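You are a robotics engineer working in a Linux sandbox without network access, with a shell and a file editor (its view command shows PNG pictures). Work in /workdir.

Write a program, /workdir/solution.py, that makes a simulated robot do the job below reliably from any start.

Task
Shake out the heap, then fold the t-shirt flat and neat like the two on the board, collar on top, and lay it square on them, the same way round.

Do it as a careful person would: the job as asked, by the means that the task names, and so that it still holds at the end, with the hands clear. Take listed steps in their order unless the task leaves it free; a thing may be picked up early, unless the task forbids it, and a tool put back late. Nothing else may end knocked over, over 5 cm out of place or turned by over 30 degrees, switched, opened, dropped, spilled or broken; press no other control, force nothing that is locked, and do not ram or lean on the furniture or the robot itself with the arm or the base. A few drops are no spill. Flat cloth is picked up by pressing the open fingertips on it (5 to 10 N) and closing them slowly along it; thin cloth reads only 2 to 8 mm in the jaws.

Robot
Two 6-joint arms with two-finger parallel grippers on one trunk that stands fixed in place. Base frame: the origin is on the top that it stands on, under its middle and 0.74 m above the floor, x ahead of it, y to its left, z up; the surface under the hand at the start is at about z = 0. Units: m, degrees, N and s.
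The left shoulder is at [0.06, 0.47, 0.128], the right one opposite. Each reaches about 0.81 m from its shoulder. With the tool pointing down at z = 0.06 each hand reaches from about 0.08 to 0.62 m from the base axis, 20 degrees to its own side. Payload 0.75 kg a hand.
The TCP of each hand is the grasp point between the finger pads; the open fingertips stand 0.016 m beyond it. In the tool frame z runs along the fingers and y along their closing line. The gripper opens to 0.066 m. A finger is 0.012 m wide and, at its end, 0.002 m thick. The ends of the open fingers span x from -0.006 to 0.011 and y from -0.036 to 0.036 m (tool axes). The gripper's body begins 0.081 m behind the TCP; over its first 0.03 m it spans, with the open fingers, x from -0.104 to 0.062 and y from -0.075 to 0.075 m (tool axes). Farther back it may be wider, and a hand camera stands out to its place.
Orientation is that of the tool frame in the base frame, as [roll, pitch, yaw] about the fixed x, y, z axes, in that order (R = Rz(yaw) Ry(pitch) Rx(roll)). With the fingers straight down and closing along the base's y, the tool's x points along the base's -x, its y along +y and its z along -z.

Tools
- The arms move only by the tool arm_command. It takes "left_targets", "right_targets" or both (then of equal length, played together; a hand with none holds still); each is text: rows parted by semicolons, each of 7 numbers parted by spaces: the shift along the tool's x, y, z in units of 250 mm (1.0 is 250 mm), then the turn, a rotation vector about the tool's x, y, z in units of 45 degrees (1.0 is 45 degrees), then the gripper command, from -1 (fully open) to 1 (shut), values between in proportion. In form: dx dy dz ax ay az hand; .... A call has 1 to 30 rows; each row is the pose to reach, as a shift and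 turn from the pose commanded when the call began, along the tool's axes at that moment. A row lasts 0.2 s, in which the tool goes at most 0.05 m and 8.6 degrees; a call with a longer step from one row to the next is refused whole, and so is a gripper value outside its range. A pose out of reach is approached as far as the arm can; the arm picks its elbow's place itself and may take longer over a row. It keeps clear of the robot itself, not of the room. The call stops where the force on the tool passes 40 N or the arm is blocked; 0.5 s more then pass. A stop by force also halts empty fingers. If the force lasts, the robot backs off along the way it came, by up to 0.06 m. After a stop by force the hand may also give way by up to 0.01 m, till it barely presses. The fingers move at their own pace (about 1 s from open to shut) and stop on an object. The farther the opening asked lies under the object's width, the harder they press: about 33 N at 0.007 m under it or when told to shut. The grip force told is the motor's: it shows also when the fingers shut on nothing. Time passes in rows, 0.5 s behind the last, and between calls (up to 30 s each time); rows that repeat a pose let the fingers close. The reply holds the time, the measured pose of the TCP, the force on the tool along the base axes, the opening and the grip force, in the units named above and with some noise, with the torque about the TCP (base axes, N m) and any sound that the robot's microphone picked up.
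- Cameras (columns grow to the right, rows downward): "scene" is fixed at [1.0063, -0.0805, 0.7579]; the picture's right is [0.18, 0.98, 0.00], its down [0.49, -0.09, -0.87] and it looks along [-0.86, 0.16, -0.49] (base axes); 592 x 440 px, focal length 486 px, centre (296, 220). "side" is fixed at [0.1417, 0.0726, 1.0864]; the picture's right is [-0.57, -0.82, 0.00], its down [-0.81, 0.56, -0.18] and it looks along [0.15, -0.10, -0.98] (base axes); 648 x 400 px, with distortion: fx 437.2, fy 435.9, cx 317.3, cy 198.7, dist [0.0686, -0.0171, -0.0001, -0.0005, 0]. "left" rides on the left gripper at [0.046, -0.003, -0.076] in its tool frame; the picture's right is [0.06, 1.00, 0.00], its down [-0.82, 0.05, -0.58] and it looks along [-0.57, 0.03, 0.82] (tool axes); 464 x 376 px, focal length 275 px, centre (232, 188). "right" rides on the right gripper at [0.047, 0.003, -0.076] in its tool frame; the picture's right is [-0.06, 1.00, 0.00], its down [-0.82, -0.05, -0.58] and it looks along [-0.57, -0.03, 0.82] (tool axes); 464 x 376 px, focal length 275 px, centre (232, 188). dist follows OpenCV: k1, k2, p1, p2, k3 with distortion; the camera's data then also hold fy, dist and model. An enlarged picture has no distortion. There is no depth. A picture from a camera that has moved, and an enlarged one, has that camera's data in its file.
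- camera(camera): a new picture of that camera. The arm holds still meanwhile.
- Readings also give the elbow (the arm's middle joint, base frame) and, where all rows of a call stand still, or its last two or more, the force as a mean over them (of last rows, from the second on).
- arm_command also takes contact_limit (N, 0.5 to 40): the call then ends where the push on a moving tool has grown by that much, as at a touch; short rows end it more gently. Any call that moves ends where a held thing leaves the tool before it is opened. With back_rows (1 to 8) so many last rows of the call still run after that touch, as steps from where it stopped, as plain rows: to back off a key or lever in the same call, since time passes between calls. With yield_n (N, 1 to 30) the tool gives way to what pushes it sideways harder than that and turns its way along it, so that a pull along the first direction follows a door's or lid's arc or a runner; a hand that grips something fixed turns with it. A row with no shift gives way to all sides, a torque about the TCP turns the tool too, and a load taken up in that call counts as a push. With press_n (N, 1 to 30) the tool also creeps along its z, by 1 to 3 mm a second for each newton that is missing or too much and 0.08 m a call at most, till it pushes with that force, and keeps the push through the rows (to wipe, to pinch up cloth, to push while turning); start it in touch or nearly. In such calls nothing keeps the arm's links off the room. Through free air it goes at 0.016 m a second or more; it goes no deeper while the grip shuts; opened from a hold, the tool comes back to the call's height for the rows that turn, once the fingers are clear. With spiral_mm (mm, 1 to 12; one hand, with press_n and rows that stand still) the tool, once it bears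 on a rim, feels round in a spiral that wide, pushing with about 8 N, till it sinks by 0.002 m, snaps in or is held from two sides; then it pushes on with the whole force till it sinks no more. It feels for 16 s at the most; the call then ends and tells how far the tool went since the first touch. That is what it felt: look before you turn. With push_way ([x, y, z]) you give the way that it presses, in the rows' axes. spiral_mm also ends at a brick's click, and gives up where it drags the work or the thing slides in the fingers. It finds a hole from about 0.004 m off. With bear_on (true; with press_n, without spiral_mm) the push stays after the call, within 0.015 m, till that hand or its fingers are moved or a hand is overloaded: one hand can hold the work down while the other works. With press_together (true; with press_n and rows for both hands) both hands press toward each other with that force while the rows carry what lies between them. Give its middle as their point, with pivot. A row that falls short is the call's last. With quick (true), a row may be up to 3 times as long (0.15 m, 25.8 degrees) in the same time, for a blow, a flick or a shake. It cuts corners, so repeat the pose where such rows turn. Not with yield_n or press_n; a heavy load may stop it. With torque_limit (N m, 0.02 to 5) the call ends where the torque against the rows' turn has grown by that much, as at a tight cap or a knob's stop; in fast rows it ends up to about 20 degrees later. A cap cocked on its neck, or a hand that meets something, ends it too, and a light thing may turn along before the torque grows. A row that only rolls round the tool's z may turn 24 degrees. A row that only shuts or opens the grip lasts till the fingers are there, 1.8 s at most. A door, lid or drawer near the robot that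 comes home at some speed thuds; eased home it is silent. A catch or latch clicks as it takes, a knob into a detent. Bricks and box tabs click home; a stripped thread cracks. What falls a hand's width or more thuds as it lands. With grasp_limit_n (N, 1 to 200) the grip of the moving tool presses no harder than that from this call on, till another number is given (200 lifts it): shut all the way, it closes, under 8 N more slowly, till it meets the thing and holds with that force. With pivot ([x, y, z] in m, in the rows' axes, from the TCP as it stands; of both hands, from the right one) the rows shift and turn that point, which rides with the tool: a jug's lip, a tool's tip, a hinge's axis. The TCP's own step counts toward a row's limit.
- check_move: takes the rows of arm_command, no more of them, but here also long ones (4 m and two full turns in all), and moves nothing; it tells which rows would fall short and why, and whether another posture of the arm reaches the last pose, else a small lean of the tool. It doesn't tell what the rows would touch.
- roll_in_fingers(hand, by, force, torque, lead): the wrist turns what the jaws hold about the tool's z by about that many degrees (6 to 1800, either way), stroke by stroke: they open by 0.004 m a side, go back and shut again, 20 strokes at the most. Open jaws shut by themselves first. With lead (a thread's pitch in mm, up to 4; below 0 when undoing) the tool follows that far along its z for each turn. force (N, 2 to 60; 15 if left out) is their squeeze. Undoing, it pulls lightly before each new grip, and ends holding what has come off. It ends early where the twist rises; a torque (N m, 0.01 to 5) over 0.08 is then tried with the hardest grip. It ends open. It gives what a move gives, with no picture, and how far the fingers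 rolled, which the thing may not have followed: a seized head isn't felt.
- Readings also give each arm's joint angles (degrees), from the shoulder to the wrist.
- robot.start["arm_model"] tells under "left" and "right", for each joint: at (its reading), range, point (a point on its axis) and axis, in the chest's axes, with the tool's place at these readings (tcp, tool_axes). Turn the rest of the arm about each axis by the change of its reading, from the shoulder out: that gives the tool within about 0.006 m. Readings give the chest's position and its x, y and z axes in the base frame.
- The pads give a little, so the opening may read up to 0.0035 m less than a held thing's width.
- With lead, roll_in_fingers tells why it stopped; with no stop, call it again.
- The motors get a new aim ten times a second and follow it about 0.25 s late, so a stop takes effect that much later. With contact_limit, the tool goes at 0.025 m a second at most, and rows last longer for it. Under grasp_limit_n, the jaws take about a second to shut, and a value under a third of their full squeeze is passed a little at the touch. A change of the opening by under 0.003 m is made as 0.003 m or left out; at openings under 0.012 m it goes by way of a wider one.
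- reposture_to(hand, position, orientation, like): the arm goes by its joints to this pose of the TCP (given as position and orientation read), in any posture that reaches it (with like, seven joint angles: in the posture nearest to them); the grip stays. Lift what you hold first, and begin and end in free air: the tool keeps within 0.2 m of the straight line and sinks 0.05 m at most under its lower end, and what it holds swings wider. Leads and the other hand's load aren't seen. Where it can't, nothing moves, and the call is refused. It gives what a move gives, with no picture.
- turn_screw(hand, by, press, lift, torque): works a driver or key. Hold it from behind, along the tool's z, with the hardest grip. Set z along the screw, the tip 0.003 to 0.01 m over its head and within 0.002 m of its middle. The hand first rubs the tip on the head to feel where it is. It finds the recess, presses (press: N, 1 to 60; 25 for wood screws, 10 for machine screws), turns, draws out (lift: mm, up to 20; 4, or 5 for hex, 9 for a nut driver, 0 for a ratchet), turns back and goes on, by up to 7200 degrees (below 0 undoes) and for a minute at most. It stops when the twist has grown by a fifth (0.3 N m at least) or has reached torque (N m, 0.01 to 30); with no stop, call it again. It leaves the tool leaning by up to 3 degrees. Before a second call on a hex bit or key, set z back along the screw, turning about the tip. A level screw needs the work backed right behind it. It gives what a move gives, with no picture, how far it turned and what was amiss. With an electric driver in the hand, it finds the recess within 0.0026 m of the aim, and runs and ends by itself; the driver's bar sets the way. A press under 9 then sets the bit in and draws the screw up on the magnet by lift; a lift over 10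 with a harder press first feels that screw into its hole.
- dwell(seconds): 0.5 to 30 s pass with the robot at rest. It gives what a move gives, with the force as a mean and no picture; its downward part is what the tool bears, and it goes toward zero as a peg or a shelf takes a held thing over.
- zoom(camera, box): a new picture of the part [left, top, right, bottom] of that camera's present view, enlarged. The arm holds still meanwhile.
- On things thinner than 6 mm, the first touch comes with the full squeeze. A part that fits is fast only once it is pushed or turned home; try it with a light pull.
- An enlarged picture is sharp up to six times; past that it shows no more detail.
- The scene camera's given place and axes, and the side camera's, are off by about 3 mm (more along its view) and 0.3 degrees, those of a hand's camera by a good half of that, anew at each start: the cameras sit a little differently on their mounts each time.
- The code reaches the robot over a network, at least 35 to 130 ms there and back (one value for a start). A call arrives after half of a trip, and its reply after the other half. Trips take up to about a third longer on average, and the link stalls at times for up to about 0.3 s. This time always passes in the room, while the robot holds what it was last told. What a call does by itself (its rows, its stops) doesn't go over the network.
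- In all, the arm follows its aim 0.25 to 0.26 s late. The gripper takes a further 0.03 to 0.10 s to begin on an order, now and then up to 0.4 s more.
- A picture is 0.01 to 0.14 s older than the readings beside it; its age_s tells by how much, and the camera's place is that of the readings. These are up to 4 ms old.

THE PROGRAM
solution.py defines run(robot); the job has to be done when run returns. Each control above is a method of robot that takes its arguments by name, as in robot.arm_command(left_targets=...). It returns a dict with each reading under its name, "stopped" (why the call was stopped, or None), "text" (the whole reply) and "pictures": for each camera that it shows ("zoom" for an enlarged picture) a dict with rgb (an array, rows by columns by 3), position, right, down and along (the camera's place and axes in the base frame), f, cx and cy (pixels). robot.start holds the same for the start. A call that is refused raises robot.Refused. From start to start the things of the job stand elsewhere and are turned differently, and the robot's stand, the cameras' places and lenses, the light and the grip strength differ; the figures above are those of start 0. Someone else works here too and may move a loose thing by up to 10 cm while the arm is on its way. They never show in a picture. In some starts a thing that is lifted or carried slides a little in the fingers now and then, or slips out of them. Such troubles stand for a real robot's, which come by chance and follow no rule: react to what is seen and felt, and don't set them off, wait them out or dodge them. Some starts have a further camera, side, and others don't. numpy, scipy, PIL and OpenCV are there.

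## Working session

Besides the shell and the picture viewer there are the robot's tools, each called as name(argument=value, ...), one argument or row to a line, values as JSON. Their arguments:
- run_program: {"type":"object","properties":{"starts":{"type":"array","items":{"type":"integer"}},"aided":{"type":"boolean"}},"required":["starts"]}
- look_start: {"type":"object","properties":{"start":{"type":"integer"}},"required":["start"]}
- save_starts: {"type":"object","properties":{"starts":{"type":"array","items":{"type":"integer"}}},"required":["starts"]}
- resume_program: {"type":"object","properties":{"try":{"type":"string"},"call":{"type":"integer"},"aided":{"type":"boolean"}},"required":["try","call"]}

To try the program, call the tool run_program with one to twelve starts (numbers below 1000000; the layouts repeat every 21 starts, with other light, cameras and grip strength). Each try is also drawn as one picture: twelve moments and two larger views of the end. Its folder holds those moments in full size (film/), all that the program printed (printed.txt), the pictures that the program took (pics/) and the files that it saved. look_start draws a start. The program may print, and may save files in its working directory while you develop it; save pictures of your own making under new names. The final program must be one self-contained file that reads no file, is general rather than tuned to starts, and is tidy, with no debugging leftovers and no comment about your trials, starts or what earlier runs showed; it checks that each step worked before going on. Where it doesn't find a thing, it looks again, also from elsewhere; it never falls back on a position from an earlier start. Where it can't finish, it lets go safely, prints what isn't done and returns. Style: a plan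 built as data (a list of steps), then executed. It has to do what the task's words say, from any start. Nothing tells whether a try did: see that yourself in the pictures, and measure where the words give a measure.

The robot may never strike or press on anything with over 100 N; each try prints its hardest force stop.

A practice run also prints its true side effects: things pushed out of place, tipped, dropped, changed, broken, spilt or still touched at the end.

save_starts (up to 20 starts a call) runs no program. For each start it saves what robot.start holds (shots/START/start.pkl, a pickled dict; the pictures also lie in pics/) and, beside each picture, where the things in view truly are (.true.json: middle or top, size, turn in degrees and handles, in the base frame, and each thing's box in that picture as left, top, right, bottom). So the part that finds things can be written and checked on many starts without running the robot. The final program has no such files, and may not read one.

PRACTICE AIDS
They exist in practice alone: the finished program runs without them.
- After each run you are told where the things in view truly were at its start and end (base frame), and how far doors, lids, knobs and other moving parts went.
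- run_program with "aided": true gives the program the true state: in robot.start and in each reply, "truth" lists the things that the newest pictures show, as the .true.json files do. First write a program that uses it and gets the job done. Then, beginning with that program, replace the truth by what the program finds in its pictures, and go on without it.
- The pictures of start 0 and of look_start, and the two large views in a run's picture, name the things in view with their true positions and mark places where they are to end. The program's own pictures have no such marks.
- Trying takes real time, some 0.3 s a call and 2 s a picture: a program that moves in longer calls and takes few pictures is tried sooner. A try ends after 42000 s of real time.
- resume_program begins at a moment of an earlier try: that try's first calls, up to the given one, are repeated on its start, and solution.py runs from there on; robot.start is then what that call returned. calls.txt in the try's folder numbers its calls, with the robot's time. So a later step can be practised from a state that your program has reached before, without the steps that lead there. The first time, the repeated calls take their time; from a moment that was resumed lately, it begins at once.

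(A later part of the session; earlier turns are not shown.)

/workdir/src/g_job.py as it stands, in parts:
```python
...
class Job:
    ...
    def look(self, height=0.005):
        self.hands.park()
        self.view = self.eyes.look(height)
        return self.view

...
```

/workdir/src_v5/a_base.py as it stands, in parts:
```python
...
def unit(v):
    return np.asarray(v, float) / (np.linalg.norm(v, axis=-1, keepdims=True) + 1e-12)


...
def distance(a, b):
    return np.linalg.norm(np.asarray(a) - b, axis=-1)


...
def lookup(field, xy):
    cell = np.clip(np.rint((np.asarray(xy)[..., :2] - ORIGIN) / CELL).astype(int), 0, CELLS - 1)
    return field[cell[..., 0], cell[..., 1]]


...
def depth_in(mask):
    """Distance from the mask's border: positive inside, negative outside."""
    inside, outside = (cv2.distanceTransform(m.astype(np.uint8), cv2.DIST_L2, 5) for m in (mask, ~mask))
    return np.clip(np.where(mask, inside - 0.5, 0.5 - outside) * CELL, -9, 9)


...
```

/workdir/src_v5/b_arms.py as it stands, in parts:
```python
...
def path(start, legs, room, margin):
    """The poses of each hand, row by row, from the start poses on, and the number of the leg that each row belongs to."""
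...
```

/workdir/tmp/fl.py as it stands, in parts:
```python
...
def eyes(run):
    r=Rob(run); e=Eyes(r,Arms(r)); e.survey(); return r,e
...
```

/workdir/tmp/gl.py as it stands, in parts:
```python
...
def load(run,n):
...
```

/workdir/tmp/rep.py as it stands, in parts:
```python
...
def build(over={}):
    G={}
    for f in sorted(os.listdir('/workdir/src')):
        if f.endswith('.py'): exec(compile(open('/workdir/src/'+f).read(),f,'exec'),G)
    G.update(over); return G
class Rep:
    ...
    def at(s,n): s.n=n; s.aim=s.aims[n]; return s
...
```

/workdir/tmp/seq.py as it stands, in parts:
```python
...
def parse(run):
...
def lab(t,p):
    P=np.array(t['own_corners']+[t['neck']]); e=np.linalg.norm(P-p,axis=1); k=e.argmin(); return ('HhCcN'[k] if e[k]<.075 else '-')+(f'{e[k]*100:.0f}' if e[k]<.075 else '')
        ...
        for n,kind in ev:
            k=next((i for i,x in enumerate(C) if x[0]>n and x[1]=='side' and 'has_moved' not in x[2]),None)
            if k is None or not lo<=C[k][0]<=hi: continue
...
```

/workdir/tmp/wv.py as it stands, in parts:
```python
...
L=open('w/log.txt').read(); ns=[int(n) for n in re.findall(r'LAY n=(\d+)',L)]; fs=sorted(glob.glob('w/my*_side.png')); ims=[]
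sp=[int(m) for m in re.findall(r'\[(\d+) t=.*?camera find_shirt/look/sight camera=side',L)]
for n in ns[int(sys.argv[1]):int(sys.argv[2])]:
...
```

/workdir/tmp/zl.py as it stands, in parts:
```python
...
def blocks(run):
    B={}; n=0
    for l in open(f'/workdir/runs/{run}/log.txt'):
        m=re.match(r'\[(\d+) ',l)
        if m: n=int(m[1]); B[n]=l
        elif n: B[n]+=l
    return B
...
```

```bash
cd /workdir/tmp; cat > drift.py <<'EOF'
import re,sys,numpy as np
for a in sys.argv[1:]:
    B=re.split(r'\n(?=\[\d+ )',open(f"/workdir/runs/{a.replace('/','_start')}/log.txt").read()); o={'l':[],'r':[]}
    for b in B:
        if 'park/play' in b.split('\n')[0]:
            for h,x,xa,g,ga in re.findall(r'([lr]) aim=(\[.*?\]) (\[.*?\]) got=(\[.*?\]) (\[.*?\])',b):
                d=(np.array(eval(g))-eval(x))*1000; e=np.array(eval(ga))-eval(xa); o[h].append(f"{b.split()[0][1:]}:{d[0]:.0f},{d[1]:.0f},{d[2]:.0f}/{np.abs(e).max():.0f}")
    for h in 'lr': print(a,h,*o[h][::2])
EOF
python drift.py 018/41 018/55 018/47 018/58
```

```text
018/41 l 1:3,0,1/0 41:0,-1,-5/1 63:1,-2,-7/1 83:-1,-2,-6/1 99:0,3,0/1 107:1,-2,-5/1 121:-3,1,-6/1 135:-1,3,-10/1 156:-6,-5,-5/1 173:-5,-2,-14/2 188:-9,-1,-13/2 197:-5,-1,-16/2 205:-8,-3,-11/1 214:-5,-3,-11/1 223:-4,-3,-16/2 232:-5,0,-15/2 246:0,-2,-2/1
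018/41 r 1:3,1,1/1 26:-2,-2,-3/1 53:-5,2,-4/2 71:-4,3,-3/1 91:-1,0,-8/1 100:2,0,-7/1 114:2,0,-6/1 128:2,0,-6/1 154:-2,2,-7/1 156:2,2,-4/1 173:1,1,-5/1 188:1,1,-3/1 197:2,1,-5/1 205:1,0,-5/1 214:2,1,-5/1 223:1,0,-3/1 232:1,0,-4/1 246:1,1,-5/1
018/55 l 1:3,-2,2/0 70:-1,-2,-4/1 94:-5,-2,-6/1 112:-5,-1,-4/1 128:2,-1,-8/1 142:1,-2,-7/1 161:-3,-5,-5/1 176:0,5,-8/1 184:-2,-2,-1/1 198:-1,-5,-6/1 212:4,-3,-14/1 231:1,-2,-8/1 250:-5,1,-8/1 266:-5,0,-12/2 282:-5,-1,-14/2
018/55 r 1:4,3,1/1 25:-3,-2,-6/1 82:-3,3,-7/1 100:-2,2,-8/1 121:-4,1,-6/1 135:-1,3,-10/1 149:-3,3,-8/1 169:2,5,-8/1 183:3,1,-5/1 191:2,1,-5/1 205:2,1,-5/1 219:3,1,-5/1 232:-3,1,-4/1 250:-1,0,-2/1 266:0,-1,-2/1 282:0,-1,-2/1
018/47 l 1:4,0,-7/1 54:1,-4,-11/2 66:1,-2,-6/1 78:3,-4,-8/1 90:1,-2,-8/1 111:1,2,-3/1 155:-3,-1,-7/1 179:-3,-1,-7/1 201:-3,-2,-4/1 215:2,0,1/1 229:2,-5,-5/1
018/47 r 1:0,-1,-2/1 42:-3,4,0/2 60:-1,0,-4/1 72:-3,6,-7/2 84:-4,2,-2/2 97:-5,-1,-2/1 155:2,-1,-7/2 179:-8,-1,-4/1 201:-1,3,-3/1 215:0,2,-3/1 229:1,2,-2/1 249:-2,1,-1/1
018/58 l 1:2,-3,5/1 88:0,0,-6/1 111:-1,-4,-13/1 148:-4,-2,-10/1
018/58 r 1:3,1,1/1 33:-6,0,-4/1 100:-6,3,-3/1 148:-3,2,-11/1
```

```bash
cd /workdir; ls runs/018_start40 | grep -v "^my" | head; for l in 40 42 52; do echo == $l; grep -E "^  NOW|^START|JUDGE" runs/018_start$l/log.txt | grep -vE "tub" | cut -c1-420 | tail -9; done
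```

```text
calls.txt
film
film.png
log.txt
pics
printed.txt
solution.py
== 40
  NOW {'name': 'shirt board', 'centre': [-0.007, 0.175, 0.005], 'size': [0.24, 0.29, 0.009], 'yaw': -90.0, 'tilt': 0, 'foot_top_z': [0.0, 0.009]}
  NOW {'name': 'junior t-shirt', 'centre': [-0.326, 0.169, 0.062], 'corners': [[-0.186, 0.199, 0.055], [-0.299, 0.329, 0.058], [-0.465, 0.161, 0.069], [-0.352, 0.027, 0.068]], 'top_z': 0.086, 'own_corners': [[-0.262, 0.23, 0.052], [-0.293, 0.18, 0.066], [-0.325, 0.191, 0.06], [-0.267, 0.168, 0.051]], 'lies_open': 0.27, 'neck': [-0.228, 0.259, 0.039]}
  NOW {'name': 'folded junior t-shirt', 'centre': [-0.322, 0.172, 0.04], 'size': [0.215, 0.244, 0.021], 'yaw': -49.0, 'tilt': 0, 'foot_top_z': [0.03, 0.05]}
  NOW {'name': 'folded junior t-shirt', 'centre': [-0.326, 0.173, 0.019], 'size': [0.215, 0.244, 0.021], 'yaw': -51.0, 'tilt': 0, 'foot_top_z': [0.009, 0.03]}
  NOW {'name': 'shirt board', 'centre': [-0.321, 0.176, 0.005], 'size': [0.24, 0.29, 0.009], 'yaw': -50.0, 'tilt': 0, 'foot_top_z': [0.0, 0.009]}
  NOW {'name': 'junior t-shirt', 'centre': [-0.326, 0.169, 0.062], 'corners': [[-0.186, 0.199, 0.055], [-0.299, 0.329, 0.058], [-0.465, 0.161, 0.069], [-0.352, 0.027, 0.068]], 'top_z': 0.086, 'own_corners': [[-0.262, 0.23, 0.052], [-0.293, 0.18, 0.066], [-0.325, 0.191, 0.06], [-0.267, 0.168, 0.051]], 'lies_open': 0.27, 'neck': [-0.228, 0.259, 0.039]}
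  NOW {'name': 'folded junior t-shirt', 'centre': [-0.322, 0.172, 0.04], 'size': [0.215, 0.244, 0.021], 'yaw': -49.0, 'tilt': 0, 'foot_top_z': [0.03, 0.05]}
  NOW {'name': 'folded junior t-shirt', 'centre': [-0.326, 0.173, 0.019], 'size': [0.215, 0.244, 0.021], 'yaw': -51.0, 'tilt': 0, 'foot_top_z': [0.009, 0.03]}
  NOW {'name': 'shirt board', 'centre': [-0.321, 0.176, 0.005], 'size': [0.24, 0.29, 0.009], 'yaw': -50.0, 'tilt': 0, 'foot_top_z': [0.0, 0.009]}
== 42
  NOW {'name': 'shirt board', 'centre': [0.036, 0.185, 0.005], 'size': [0.24, 0.29, 0.009], 'yaw': -91.0, 'tilt': 0, 'foot_top_z': [0.0, 0.009]}
  NOW {'name': 'junior t-shirt', 'centre': [-0.327, 0.141, 0.051], 'corners': [[-0.153, 0.084, 0.058], [-0.162, 0.252, 0.059], [-0.462, 0.249, 0.026], [-0.408, 0.015, 0.006]], 'top_z': 0.09, 'own_corners': [[-0.371, 0.007, 0.006], [-0.443, 0.227, 0.005], [-0.246, 0.192, 0.063], [-0.277, 0.113, 0.051]], 'lies_open': 0.33, 'neck': [-0.156, 0.209, 0.054]}
  NOW {'name': 'folded junior t-shirt', 'centre': [-0.26, 0.164, 0.04], 'size': [0.215, 0.244, 0.021], 'yaw': -72.0, 'tilt': 0, 'foot_top_z': [0.03, 0.05]}
  NOW {'name': 'folded junior t-shirt', 'centre': [-0.264, 0.166, 0.019], 'size': [0.215, 0.244, 0.021], 'yaw': -73.0, 'tilt': 0, 'foot_top_z': [0.009, 0.03]}
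  NOW {'name': 'shirt board', 'centre': [-0.261, 0.166, 0.005], 'size': [0.24, 0.29, 0.009], 'yaw': -72.0, 'tilt': 0, 'foot_top_z': [0.0, 0.009]}
  NOW {'name': 'junior t-shirt', 'centre': [-0.327, 0.141, 0.051], 'corners': [[-0.153, 0.084, 0.058], [-0.162, 0.252, 0.059], [-0.462, 0.249, 0.026], [-0.408, 0.015, 0.006]], 'top_z': 0.09, 'own_corners': [[-0.371, 0.007, 0.006], [-0.443, 0.227, 0.005], [-0.246, 0.192, 0.063], [-0.277, 0.113, 0.051]], 'lies_open': 0.33, 'neck': [-0.156, 0.209, 0.054]}
  NOW {'name': 'folded junior t-shirt', 'centre': [-0.26, 0.164, 0.04], 'size': [0.215, 0.244, 0.021], 'yaw': -72.0, 'tilt': 0, 'foot_top_z': [0.03, 0.05]}
  NOW {'name': 'folded junior t-shirt', 'centre': [-0.264, 0.166, 0.019], 'size': [0.215, 0.244, 0.021], 'yaw': -73.0, 'tilt': 0, 'foot_top_z': [0.009, 0.03]}
  NOW {'name': 'shirt board', 'centre': [-0.261, 0.166, 0.005], 'size': [0.24, 0.29, 0.009], 'yaw': -72.0, 'tilt': 0, 'foot_top_z': [0.0, 0.009]}
== 52
START {'name': 'junior t-shirt', 'centre': [-0.041, -0.155, 0.035], 'corners': [[-0.009, -0.242, 0.01], [0.083, -0.126, 0.004], [-0.092, -0.064, 0.006], [-0.157, -0.178, 0.01]], 'top_z': 0.126, 'own_corners': [[0.019, -0.101, 0.002], [-0.022, -0.167, 0.001], [-0.123, -0.097, 0.001], [0.053, -0.164, 0.003]], 'lies_open': 0.17, 'neck': [-0.144, -0.182, 0.002]}
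  JUDGE n=178 shown=1.01 off=[-0.01, -0.009] jut=0.0000
  NOW {'name': 'junior t-shirt', 'centre': [-0.013, 0.193, 0.067], 'corners': [[0.122, 0.124, 0.052], [0.085, 0.301, 0.047], [-0.109, 0.274, 0.054], [-0.123, 0.114, 0.064]], 'top_z': 0.105, 'own_corners': [[0.078, 0.161, 0.053], [0.043, 0.186, 0.055], [-0.003, 0.206, 0.078], [0.008, 0.191, 0.051]], 'lies_open': 0.27, 'neck': [0.111, 0.182, 0.052]}
  NOW {'name': 'folded junior t-shirt', 'centre': [0.006, 0.182, 0.04], 'size': [0.215, 0.244, 0.021], 'yaw': -93.0, 'tilt': 0, 'foot_top_z': [0.03, 0.05]}
  NOW {'name': 'folded junior t-shirt', 'centre': [0.002, 0.186, 0.019], 'size': [0.215, 0.244, 0.021], 'yaw': -94.0, 'tilt': 0, 'foot_top_z': [0.009, 0.03]}
  NOW {'name': 'shirt board', 'centre': [0.003, 0.183, 0.005], 'size': [0.24, 0.29, 0.009], 'yaw': -94.0, 'tilt': 0, 'foot_top_z': [0.0, 0.009]}
```

```bash
cd /workdir/tmp; cat > op.py <<'EOF'
from seq import *
from zl import blocks
from collections import defaultdict
D=defaultdict(list)
for run in sorted(glob.glob('/workdir/runs/01[68]_start*')):
    run=os.path.basename(run); TR,got,ev,W,T=parse(run); B=blocks(run)
    for n,b in B.items():
        if ('lay/carry' in W[n] or 'trail/carry' in W[n]) and n in TR:
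            for h,op in re.findall(r'\n     ([lr]) p=.*? op=(\S+)',b):
                P=np.array(TR[n]['own_corners']+[TR[n]['neck']]); e=np.linalg.norm(P-got[n][h],axis=1)
                k=''.join(sorted(c for c,d in zip('HHCCN',e) if d<.07)) or '-'; k+='*' if len(k)==1 and e.min()<.035 else ''; D[k].append(float(op)*1e4)
for k,v in sorted(D.items()): print(k,len(v),np.percentile(v,[10,25,50,75,90]).round())
EOF
python op.py
```

```text
- 94 [18. 22. 27. 32. 36.]
C 46 [22. 26. 32. 35. 42.]
C* 140 [20. 22. 25. 31. 35.]
CC 1 [25. 25. 25. 25. 25.]
CHH 1 [23. 23. 23. 23. 23.]
CN 13 [24. 35. 36. 43. 47.]
H 31 [18. 22. 26. 39. 43.]
H* 159 [19. 23. 29. 32. 40.]
HH 4 [30. 31. 33. 34. 35.]
N 13 [24. 29. 33. 40. 42.]
N* 32 [20. 23. 28. 33. 38.]
```

```bash
cd /workdir/tmp; cat > pair.py <<'EOF'
"""all pairs of tips .24-.38 apart, with features and truth"""
from rep import *
from seq import parse,lab
import itertools,pickle
G=build(); globals().update({k:G[k] for k in 'GRID distance area unit depth_in lookup Trouble'.split()})
T0=G['Tip'].__init__
def init(s,g,i,b=0,e=((0,0),(0,0))): T0(s,g,i,b,e); s.edges=np.array(e)
G['Tip'].__init__=init
def lane(run):
    run=os.path.basename(run); TR,got,ev,W,T=parse(run); R=Rep(G,run); out=[]
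    for n,(cam,f) in R.files.items():
        if cam!='side' or not R.where[n].endswith('look/sight') or 'has_moved' in R.where[n] or n+1 not in TR or not any('lay/carry' in W.get(k,'') for k in range(n-3,n)): continue
        try: v=R.at(n).eyes.look()
        except Trouble: continue
        ts=[t for t in G['tips'](v) if all(distance(t.grip,R.aims[n][h][:2])>.1 for h in G['HANDS'])]; D=depth_in(v.cloth)
        for a,b in itertools.combinations(ts[:6],2):
            d=distance(a.grip,b.grip)
            if .22<d<.37:
                dep=lookup(D,np.linspace(a.grip,b.grip,12)[1:-1]); L=lambda t:lab(TR[n+1],np.r_[t.grip,.005])[0]
                out.append((L(a)+L(b),run[1:3]+'/'+run[9:],n,round(d,2),round(dep.min(),3),round(dep.max(),3),[(round(float(unit(t.edges).prod(0).sum()),2),round(float(distance(t.edges,0).min()),2),round(t.boldness,2)) for t in(a,b)],a.is_hem and b.is_hem))
    return out
from multiprocessing import Pool
with Pool(2) as p: O=sum(p.map(lane,sorted(glob.glob('/workdir/runs/01[68]_start*'))),[])
pickle.dump(O,open('pair.pkl','wb')); print(len(O))
for o in O:
    if o[4]>-.004 and o[5]<.04 and not(o[7] and o[0] in('Hh','hH')): print(*[re.sub(r'np.float\d+','',str(x)) for x in o])
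print(sum(o[7] and o[0] in('Hh','hH') for o in O),[ (o[1],o[2],o[3],float(o[4]),float(o[5])) for o in O if o[0] in('Hh','hH') and not(o[4]>-.004 and o[5]<.04)])
EOF
python pair.py | cut -c1-400
```

```text
540
Hh 16/21 75 0.27 0.022 0.036 [(-0.09, 0.24, (0.4)), (-0.38, 0.13, (0.26))] False
Hc 16/21 75 0.26 -0.002 0.015 [(-0.09, 0.24, (0.4)), (-0.91, 0.07, (0.14))] False
hC 16/21 136 0.32 0.001 0.02 [(-0.03, 0.23, (0.44)), (-0.64, 0.11, (0.27))] False
CN 16/22 42 0.24 0.024 0.035 [(0.17, 0.08, (0.37)), (-0.61, 0.19, (0.17))] False
Hh 16/22 141 0.3 0.023 0.03 [(0.07, 0.12, (0.38)), (-0.09, 0.19, (0.3))] False
hC 16/22 141 0.36 0.004 0.034 [(-0.09, 0.19, (0.3)), (-0.39, 0.12, (0.24))] False
-h 16/23 42 0.28 0.006 0.023 [(0.02, 0.16, (0.41)), (-0.37, 0.06, (0.36))] False
Ch 16/23 52 0.35 0.024 0.029 [(-0.37, 0.16, (0.4)), (-0.39, 0.06, (0.33))] False
hH 16/23 52 0.26 0.009 0.019 [(-0.39, 0.06, (0.33)), (-0.67, 0.07, (0.29))] False
cH 16/23 116 0.34 0.015 0.026 [(-0.02, 0.07, (0.43)), (0.0, 0.26, (0.35))] False
Hc 16/23 116 0.36 0.023 0.038 [(0.0, 0.26, (0.35)), (-0.66, 0.07, (0.2))] False
cN 16/23 150 0.22 0.021 0.027 [(0.13, 0.11, (0.39)), (-0.82, 0.1, (0.2))] False
cN 16/23 163 0.23 0.017 0.039 [(-0.35, 0.15, (0.35)), (-0.83, 0.1, (0.23))] False
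Ch 16/25 44 0.28 0.006 0.024 [(-0.39, 0.07, (0.39)), (-0.32, 0.24, (0.29))] False
Hh 16/25 44 0.23 0.02 0.023 [(-0.08, 0.25, (0.38)), (-0.32, 0.24, (0.29))] False
c- 16/25 94 0.3 0.002 0.021 [(0.44, 0.1, (0.57)), (-0.83, 0.04, (0.16))] False
CN 16/25 133 0.3 0.015 0.039 [(0.42, 0.08, (0.53)), (-0.85, 0.09, (0.23))] False
cN 16/25 167 0.23 0.017 0.033 [(-0.22, 0.16, (0.37)), (-0.82, 0.09, (0.21))] False
hH 16/25 180 0.26 0.011 0.02 [(0.37, 0.08, (0.56)), (-0.7, 0.08, (0.18))] False
cH 16/26 67 0.32 0.004 0.028 [(0.0, 0.05, (0.41)), (-0.08, 0.28, (0.39))] False
Hc 16/26 67 0.28 0.001 0.026 [(-0.08, 0.28, (0.39)), (-0.92, 0.05, (0.14))] False
hC 16/26 67 0.36 -0.001 0.02 [(-0.05, 0.28, (0.38)), (0.02, 0.07, (0.37))] False
Cc 16/26 67 0.36 0.022 0.03 [(0.02, 0.07, (0.37)), (-0.92, 0.05, (0.14))] False
Hc 16/26 77 0.31 0.018 0.026 [(0.02, 0.31, (0.41)), (-0.52, 0.07, (0.23))] False
-c 16/26 77 0.26 0.01 0.023 [(0.09, 0.06, (0.39)), (-0.52, 0.07, (0.23))] False
H- 16/26 87 0.34 0.016 0.029 [(0.08, 0.32, (0.42)), (-0.39, 0.23, (0.27))] False
C- 16/26 87 0.26 0.02 0.034 [(-0.21, 0.06, (0.29)), (-0.39, 0.23, (0.27))] False
H- 16/26 97 0.33 0.017 0.021 [(0.18, 0.35, (0.44)), (-0.45, 0.25, (0.24))] False
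CN 16/27 37 0.23 0.016 0.029 [(0.13, 0.11, (0.41)), (-0.81, 0.1, (0.25))] False
Hh 16/27 76 0.28 0.001 0.021 [(0.2, 0.16, (0.48)), (-0.15, 0.09, (0.37))] False
CN 16/28 37 0.22 0.016 0.029 [(0.17, 0.11, (0.42)), (-0.83, 0.13, (0.23))] False
hC 16/28 61 0.33 0.016 0.023 [(-0.05, 0.3, (0.36)), (-0.84, 0.1, (0.22))] False
HC 16/29 45 0.24 0.009 0.026 [(-0.41, 0.09, (0.41)), (-0.11, 0.15, (0.35))] False
-h 16/29 52 0.28 -0.001 0.019 [(0.14, 0.05, (0.43)), (-0.42, 0.06, (0.39))] False
cN 16/29 59 0.23 0.016 0.031 [(-0.02, 0.11, (0.38)), (-0.77, 0.13, (0.24))] False
hH 16/29 66 0.29 0.019 0.029 [(-0.17, 0.16, (0.4)), (-0.2, 0.11, (0.23))] False
CN 16/29 101 0.22 0.016 0.027 [(0.08, 0.1, (0.35)), (-0.85, 0.1, (0.23))] False
Ch 16/29 114 0.32 0.009 0.022 [(-0.35, 0.14, (0.3)), (-0.6, 0.13, (0.24))] False
hH 16/31 29 0.3 0.028 0.031 [(-0.04, 0.32, (0.43)), (-0.23, 0.09, (0.36))] False
hH 16/31 37 0.29 0.017 0.03 [(-0.06, 0.26, (0.43)), (-0.14, 0.12, (0.33))] False
-c 16/31 47 0.28 0.006 0.019 [(0.29, 0.31, (0.49)), (-0.28, 0.27, (0.34))] False
Hh 16/31 47 0.29 0.016 0.032 [(0.07, 0.3, (0.45)), (-0.06, 0.08, (0.44))] False
Hc 16/31 47 0.32 0.009 0.02 [(0.07, 0.3, (0.45)), (-0.28, 0.27, (0.34))] False
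H- 16/31 57 0.34 0.017 0.029 [(0.07, 0.31, (0.43)), (-0.45, 0.21, (0.24))] False
Hc 16/31 67 0.31 0.011 0.022 [(-0.03, 0.22, (0.44)), (-0.81, 0.08, (0.25))] False
hC 16/31 77 0.35 0.008 0.039 [(-0.05, 0.26, (0.42)), (-0.72, 0.1, (0.12))] False
Nh 16/33 43 0.23 0.006 0.034 [(-0.41, 0.06, (0.36)), (-0.6, 0.1, (0.34))] False
-- 16/33 102 0.24 0.002 0.022 [(-0.19, 0.07, (0.46)), (0.04, 0.05, (0.46))] False
cN 16/33 102 0.22 0.018 0.032 [(0.13, 0.1, (0.42)), (-0.82, 0.1, (0.24))] False
-C 16/33 112 0.34 0.001 0.016 [(0.45, 0.33, (0.53)), (-0.32, 0.12, (0.4))] False
Hh 16/33 147 0.27 0.026 0.039 [(-0.01, 0.25, (0.39)), (-0.32, 0.13, (0.24))] False
CN 16/33 155 0.29 0.006 0.03 [(0.35, 0.07, (0.59)), (-0.66, 0.08, (0.27))] False
Hh 16/33 155 0.25 0.009 0.031 [(-0.01, 0.17, (0.44)), (-0.17, 0.12, (0.31))] False
hH 16/36 28 0.24 0.018 0.026 [(-0.1, 0.23, (0.39)), (-0.48, 0.16, (0.22))] False
hH 16/36 78 0.3 0.021 0.035 [(-0.02, 0.27, (0.37)), (-0.38, 0.11, (0.23))] False
Ch 16/36 86 0.37 0.001 0.019 [(0.05, 0.05, (0.43)), (-0.02, 0.28, (0.41))] False
hC 16/36 113 0.37 -0.002 0.016 [(-0.1, 0.22, (0.39)), (-0.17, 0.16, (0.3))] True
cN 16/36 175 0.32 0.016 0.023 [(0.42, 0.08, (0.54)), (-0.71, 0.13, (0.18))] False
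hH 16/36 175 0.28 0.015 0.021 [(-0.01, 0.24, (0.41)), (-0.33, 0.08, (0.31))] False
c- 16/39 79 0.32 0.019 0.029 [(0.49, 0.1, (0.61)), (-0.71, 0.09, (0.12))] False
hC 16/39 79 0.35 0.015 0.03 [(-0.06, 0.31, (0.4)), (-0.47, 0.07, (0.19))] False
hC 16/39 89 0.37 0.007 0.033 [(-0.07, 0.26, (0.44)), (-0.44, 0.13, (0.23))] False
Hc 16/39 89 0.33 0.001 0.016 [(0.02, 0.27, (0.43)), (-0.41, 0.12, (0.24))] False
cN 18/42 60 0.22 0.02 0.034 [(-0.22, 0.07, (0.4)), (-0.68, 0.11, (0.17))] False
hC 18/42 88 0.36 0.014 0.034 [(-0.04, 0.23, (0.41)), (-0.49, 0.11, (0.23))] False
CH 18/43 30 0.24 0.001 0.019 [(-0.13, 0.05, (0.53)), (-0.25, 0.21, (0.36))] False
cN 18/43 49 0.22 0.02 0.027 [(0.17, 0.12, (0.43)), (-0.74, 0.14, (0.17))] False
cN 18/43 63 0.22 0.018 0.029 [(0.11, 0.11, (0.39)), (-0.82, 0.13, (0.2))] False
hH 18/43 70 0.31 0.02 0.033 [(-0.04, 0.23, (0.42)), (-0.26, 0.12, (0.36))] False
hH 18/43 84 0.24 0.023 0.037 [(-0.12, 0.1, (0.37)), (-0.09, 0.16, (0.35))] False
CN 18/43 91 0.22 0.008 0.031 [(0.04, 0.12, (0.38)), (-0.89, 0.09, (0.27))] False
C- 18/43 91 0.22 0.006 0.025 [(0.04, 0.12, (0.38)), (-0.78, 0.13, (0.18))] False
CN 18/45 44 0.22 0.016 0.03 [(0.18, 0.11, (0.4)), (-0.79, 0.14, (0.27))] False
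CN 18/47 132 0.22 0.021 0.034 [(0.05, 0.1, (0.37)), (-0.81, 0.11, (0.26))] False
hC 18/47 165 0.25 -0.001 0.022 [(-0.27, 0.24, (0.3)), (-0.7, 0.09, (0.23))] False
hC 18/47 177 0.28 -0.002 0.022 [(-0.15, 0.12, (0.31)), (-0.77, 0.1, (0.24))] False
Hh 18/51 66 0.28 0.009 0.027 [(-0.15, 0.11, (0.36)), (-0.1, 0.09, (0.36))] False
CN 18/51 73 0.23 0.023 0.036 [(0.11, 0.1, (0.34)), (-0.84, 0.12, (0.13))] False
cN 18/51 89 0.28 0.008 0.024 [(0.07, 0.11, (0.43)), (-0.59, 0.19, (0.32))] False
Hh 18/51 104 0.26 0.01 0.034 [(-0.37, 0.06, (0.31)), (-0.33, 0.09, (0.29))] False
Hc 18/51 104 0.33 0.006 0.022 [(-0.37, 0.06, (0.31)), (-0.26, 0.17, (0.28))] False
CN 18/51 145 0.22 0.018 0.029 [(0.11, 0.11, (0.43)), (-0.8, 0.11, (0.29))] False
Nc 18/54 72 0.23 0.02 0.029 [(-0.66, 0.24, (0.22)), (-0.59, 0.06, (0.2))] False
CN 18/54 84 0.23 0.018 0.029 [(0.17, 0.11, (0.41)), (-0.78, 0.14, (0.24))] False
Hh 18/54 91 0.27 0.026 0.039 [(-0.21, 0.14, (0.23)), (-0.5, 0.08, (0.17))] False
cN 18/54 98 0.22 0.022 0.032 [(0.14, 0.11, (0.39)), (-0.83, 0.14, (0.2))] False
Hh 18/54 112 0.26 0.009 0.022 [(0.1, 0.03, (0.47)), (-0.07, 0.26, (0.4))] False
CN 18/55 52 0.22 0.014 0.025 [(0.12, 0.11, (0.37)), (-0.82, 0.12, (0.23))] False
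hC 18/55 80 0.3 0.006 0.032 [(-0.35, 0.21, (0.37)), (-0.53, 0.13, (0.22))] False
Ch 18/58 72 0.25 0.002 0.035 [(-0.0, 0.13, (0.39)), (-0.91, 0.08, (0.12))] False
hH 18/58 112 0.24 0.013 0.02 [(-0.1, 0.15, (0.42)), (-0.06, 0.08, (0.42))] False
39 [('16/21', 66, np.float64(0.25), 0.026000000536441803, 0.04399999976158142), ('16/22', 35, np.float64(0.23), 0.019999999552965164, 0.05400000140070915), ('16/22', 84, np.float64(0.28), 0.02199999988079071, 0.04399999976158142), ('16/23', 163, np.float64(0.3), 0.019999999552965164, 0.04100000113248825), ('16/26', 57, np.float64(0.31), 0.02199999988079071, 0.04100000113248825), ('16/29', 114, np.
```

```bash
cd /workdir/tmp; python - <<'EOF'
import pickle,itertools,numpy as np
O=pickle.load(open('pair.pkl','rb')); y=np.array([o[0] in('Hh','hH') for o in O]); old=np.array([o[7] for o in O])
d=np.array([o[3] for o in O]); lo=np.array([o[4] for o in O]); hi=np.array([o[5] for o in O]); F=np.array([o[6] for o in O],float)
print(y.sum(),'old',(old&y).sum(),(old&~y).sum())
R=[]
for c,e,e2,dl,dh,l,h in itertools.product((.27,.35,.42,.5),(.06,.075,.09),(.06,.1,.135),(.22,.235,.25),(.315,.325,.34),(0,.006,.012),(.04,.045,.06)):
    m=(abs(F[:,:,0]).max(1)<c)&(F[:,:,1].min(1)>e)&(F[:,:,1].max(1)>e2)&(d>dl)&(d<dh)&(lo>l)&(hi<h); R.append(((m&y).sum()-1.5*(m&~y).sum(),int((m&y).sum()),int((m&~y).sum()),int((m&y&~old).sum()),int((old&y&~m).sum()),c,e,e2,dl,dh,l,h))
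R.sort(reverse=True)
for r in R[:3]+R[100:102]+R[300:302]: print(r[1:])
for name,m in dict(a=(abs(F[:,:,0]).max(1)<.42)&(F[:,:,1].min(1)>.075)&(d>.225)&(d<.325)&(lo>.006)&(hi<.045), b=(abs(F[:,:,0]).max(1)<.42)&(F[:,:,1].min(1)>.075)&(d>.225)&(d<.325)&(lo>.006)).items():
    print(name,(m&y).sum(),(m&~y).sum(),[(O[i][0],O[i][1],O[i][2]) for i in np.flatnonzero(m&~y)],(old&y&~m).sum())
EOF
```

```text
70 old 39 1
(57, 2, 18, 0, 0.5, 0.075, 0.135, 0.22, 0.325, 0.006, 0.06)
(57, 2, 18, 0, 0.5, 0.075, 0.1, 0.22, 0.325, 0.006, 0.045)
(57, 2, 18, 0, 0.5, 0.075, 0.06, 0.22, 0.325, 0.006, 0.045)
(55, 2, 16, 0, 0.42, 0.06, 0.06, 0.235, 0.34, 0.006, 0.045)
(55, 2, 16, 0, 0.42, 0.06, 0.06, 0.235, 0.325, 0.006, 0.045)
(51, 0, 12, 0, 0.27, 0.06, 0.06, 0.235, 0.325, 0, 0.06)
(51, 0, 12, 0, 0.27, 0.06, 0.06, 0.235, 0.325, 0, 0.045)
a 56 2 [('HC', '16/29', 45), ('Hc', '16/31', 47)] 0
b 56 5 [('-c', '16/25', 180), ('HC', '16/29', 45), ('Hc', '16/31', 47), ('hC', '16/36', 160), ('cN', '18/52', 73)] 0
```

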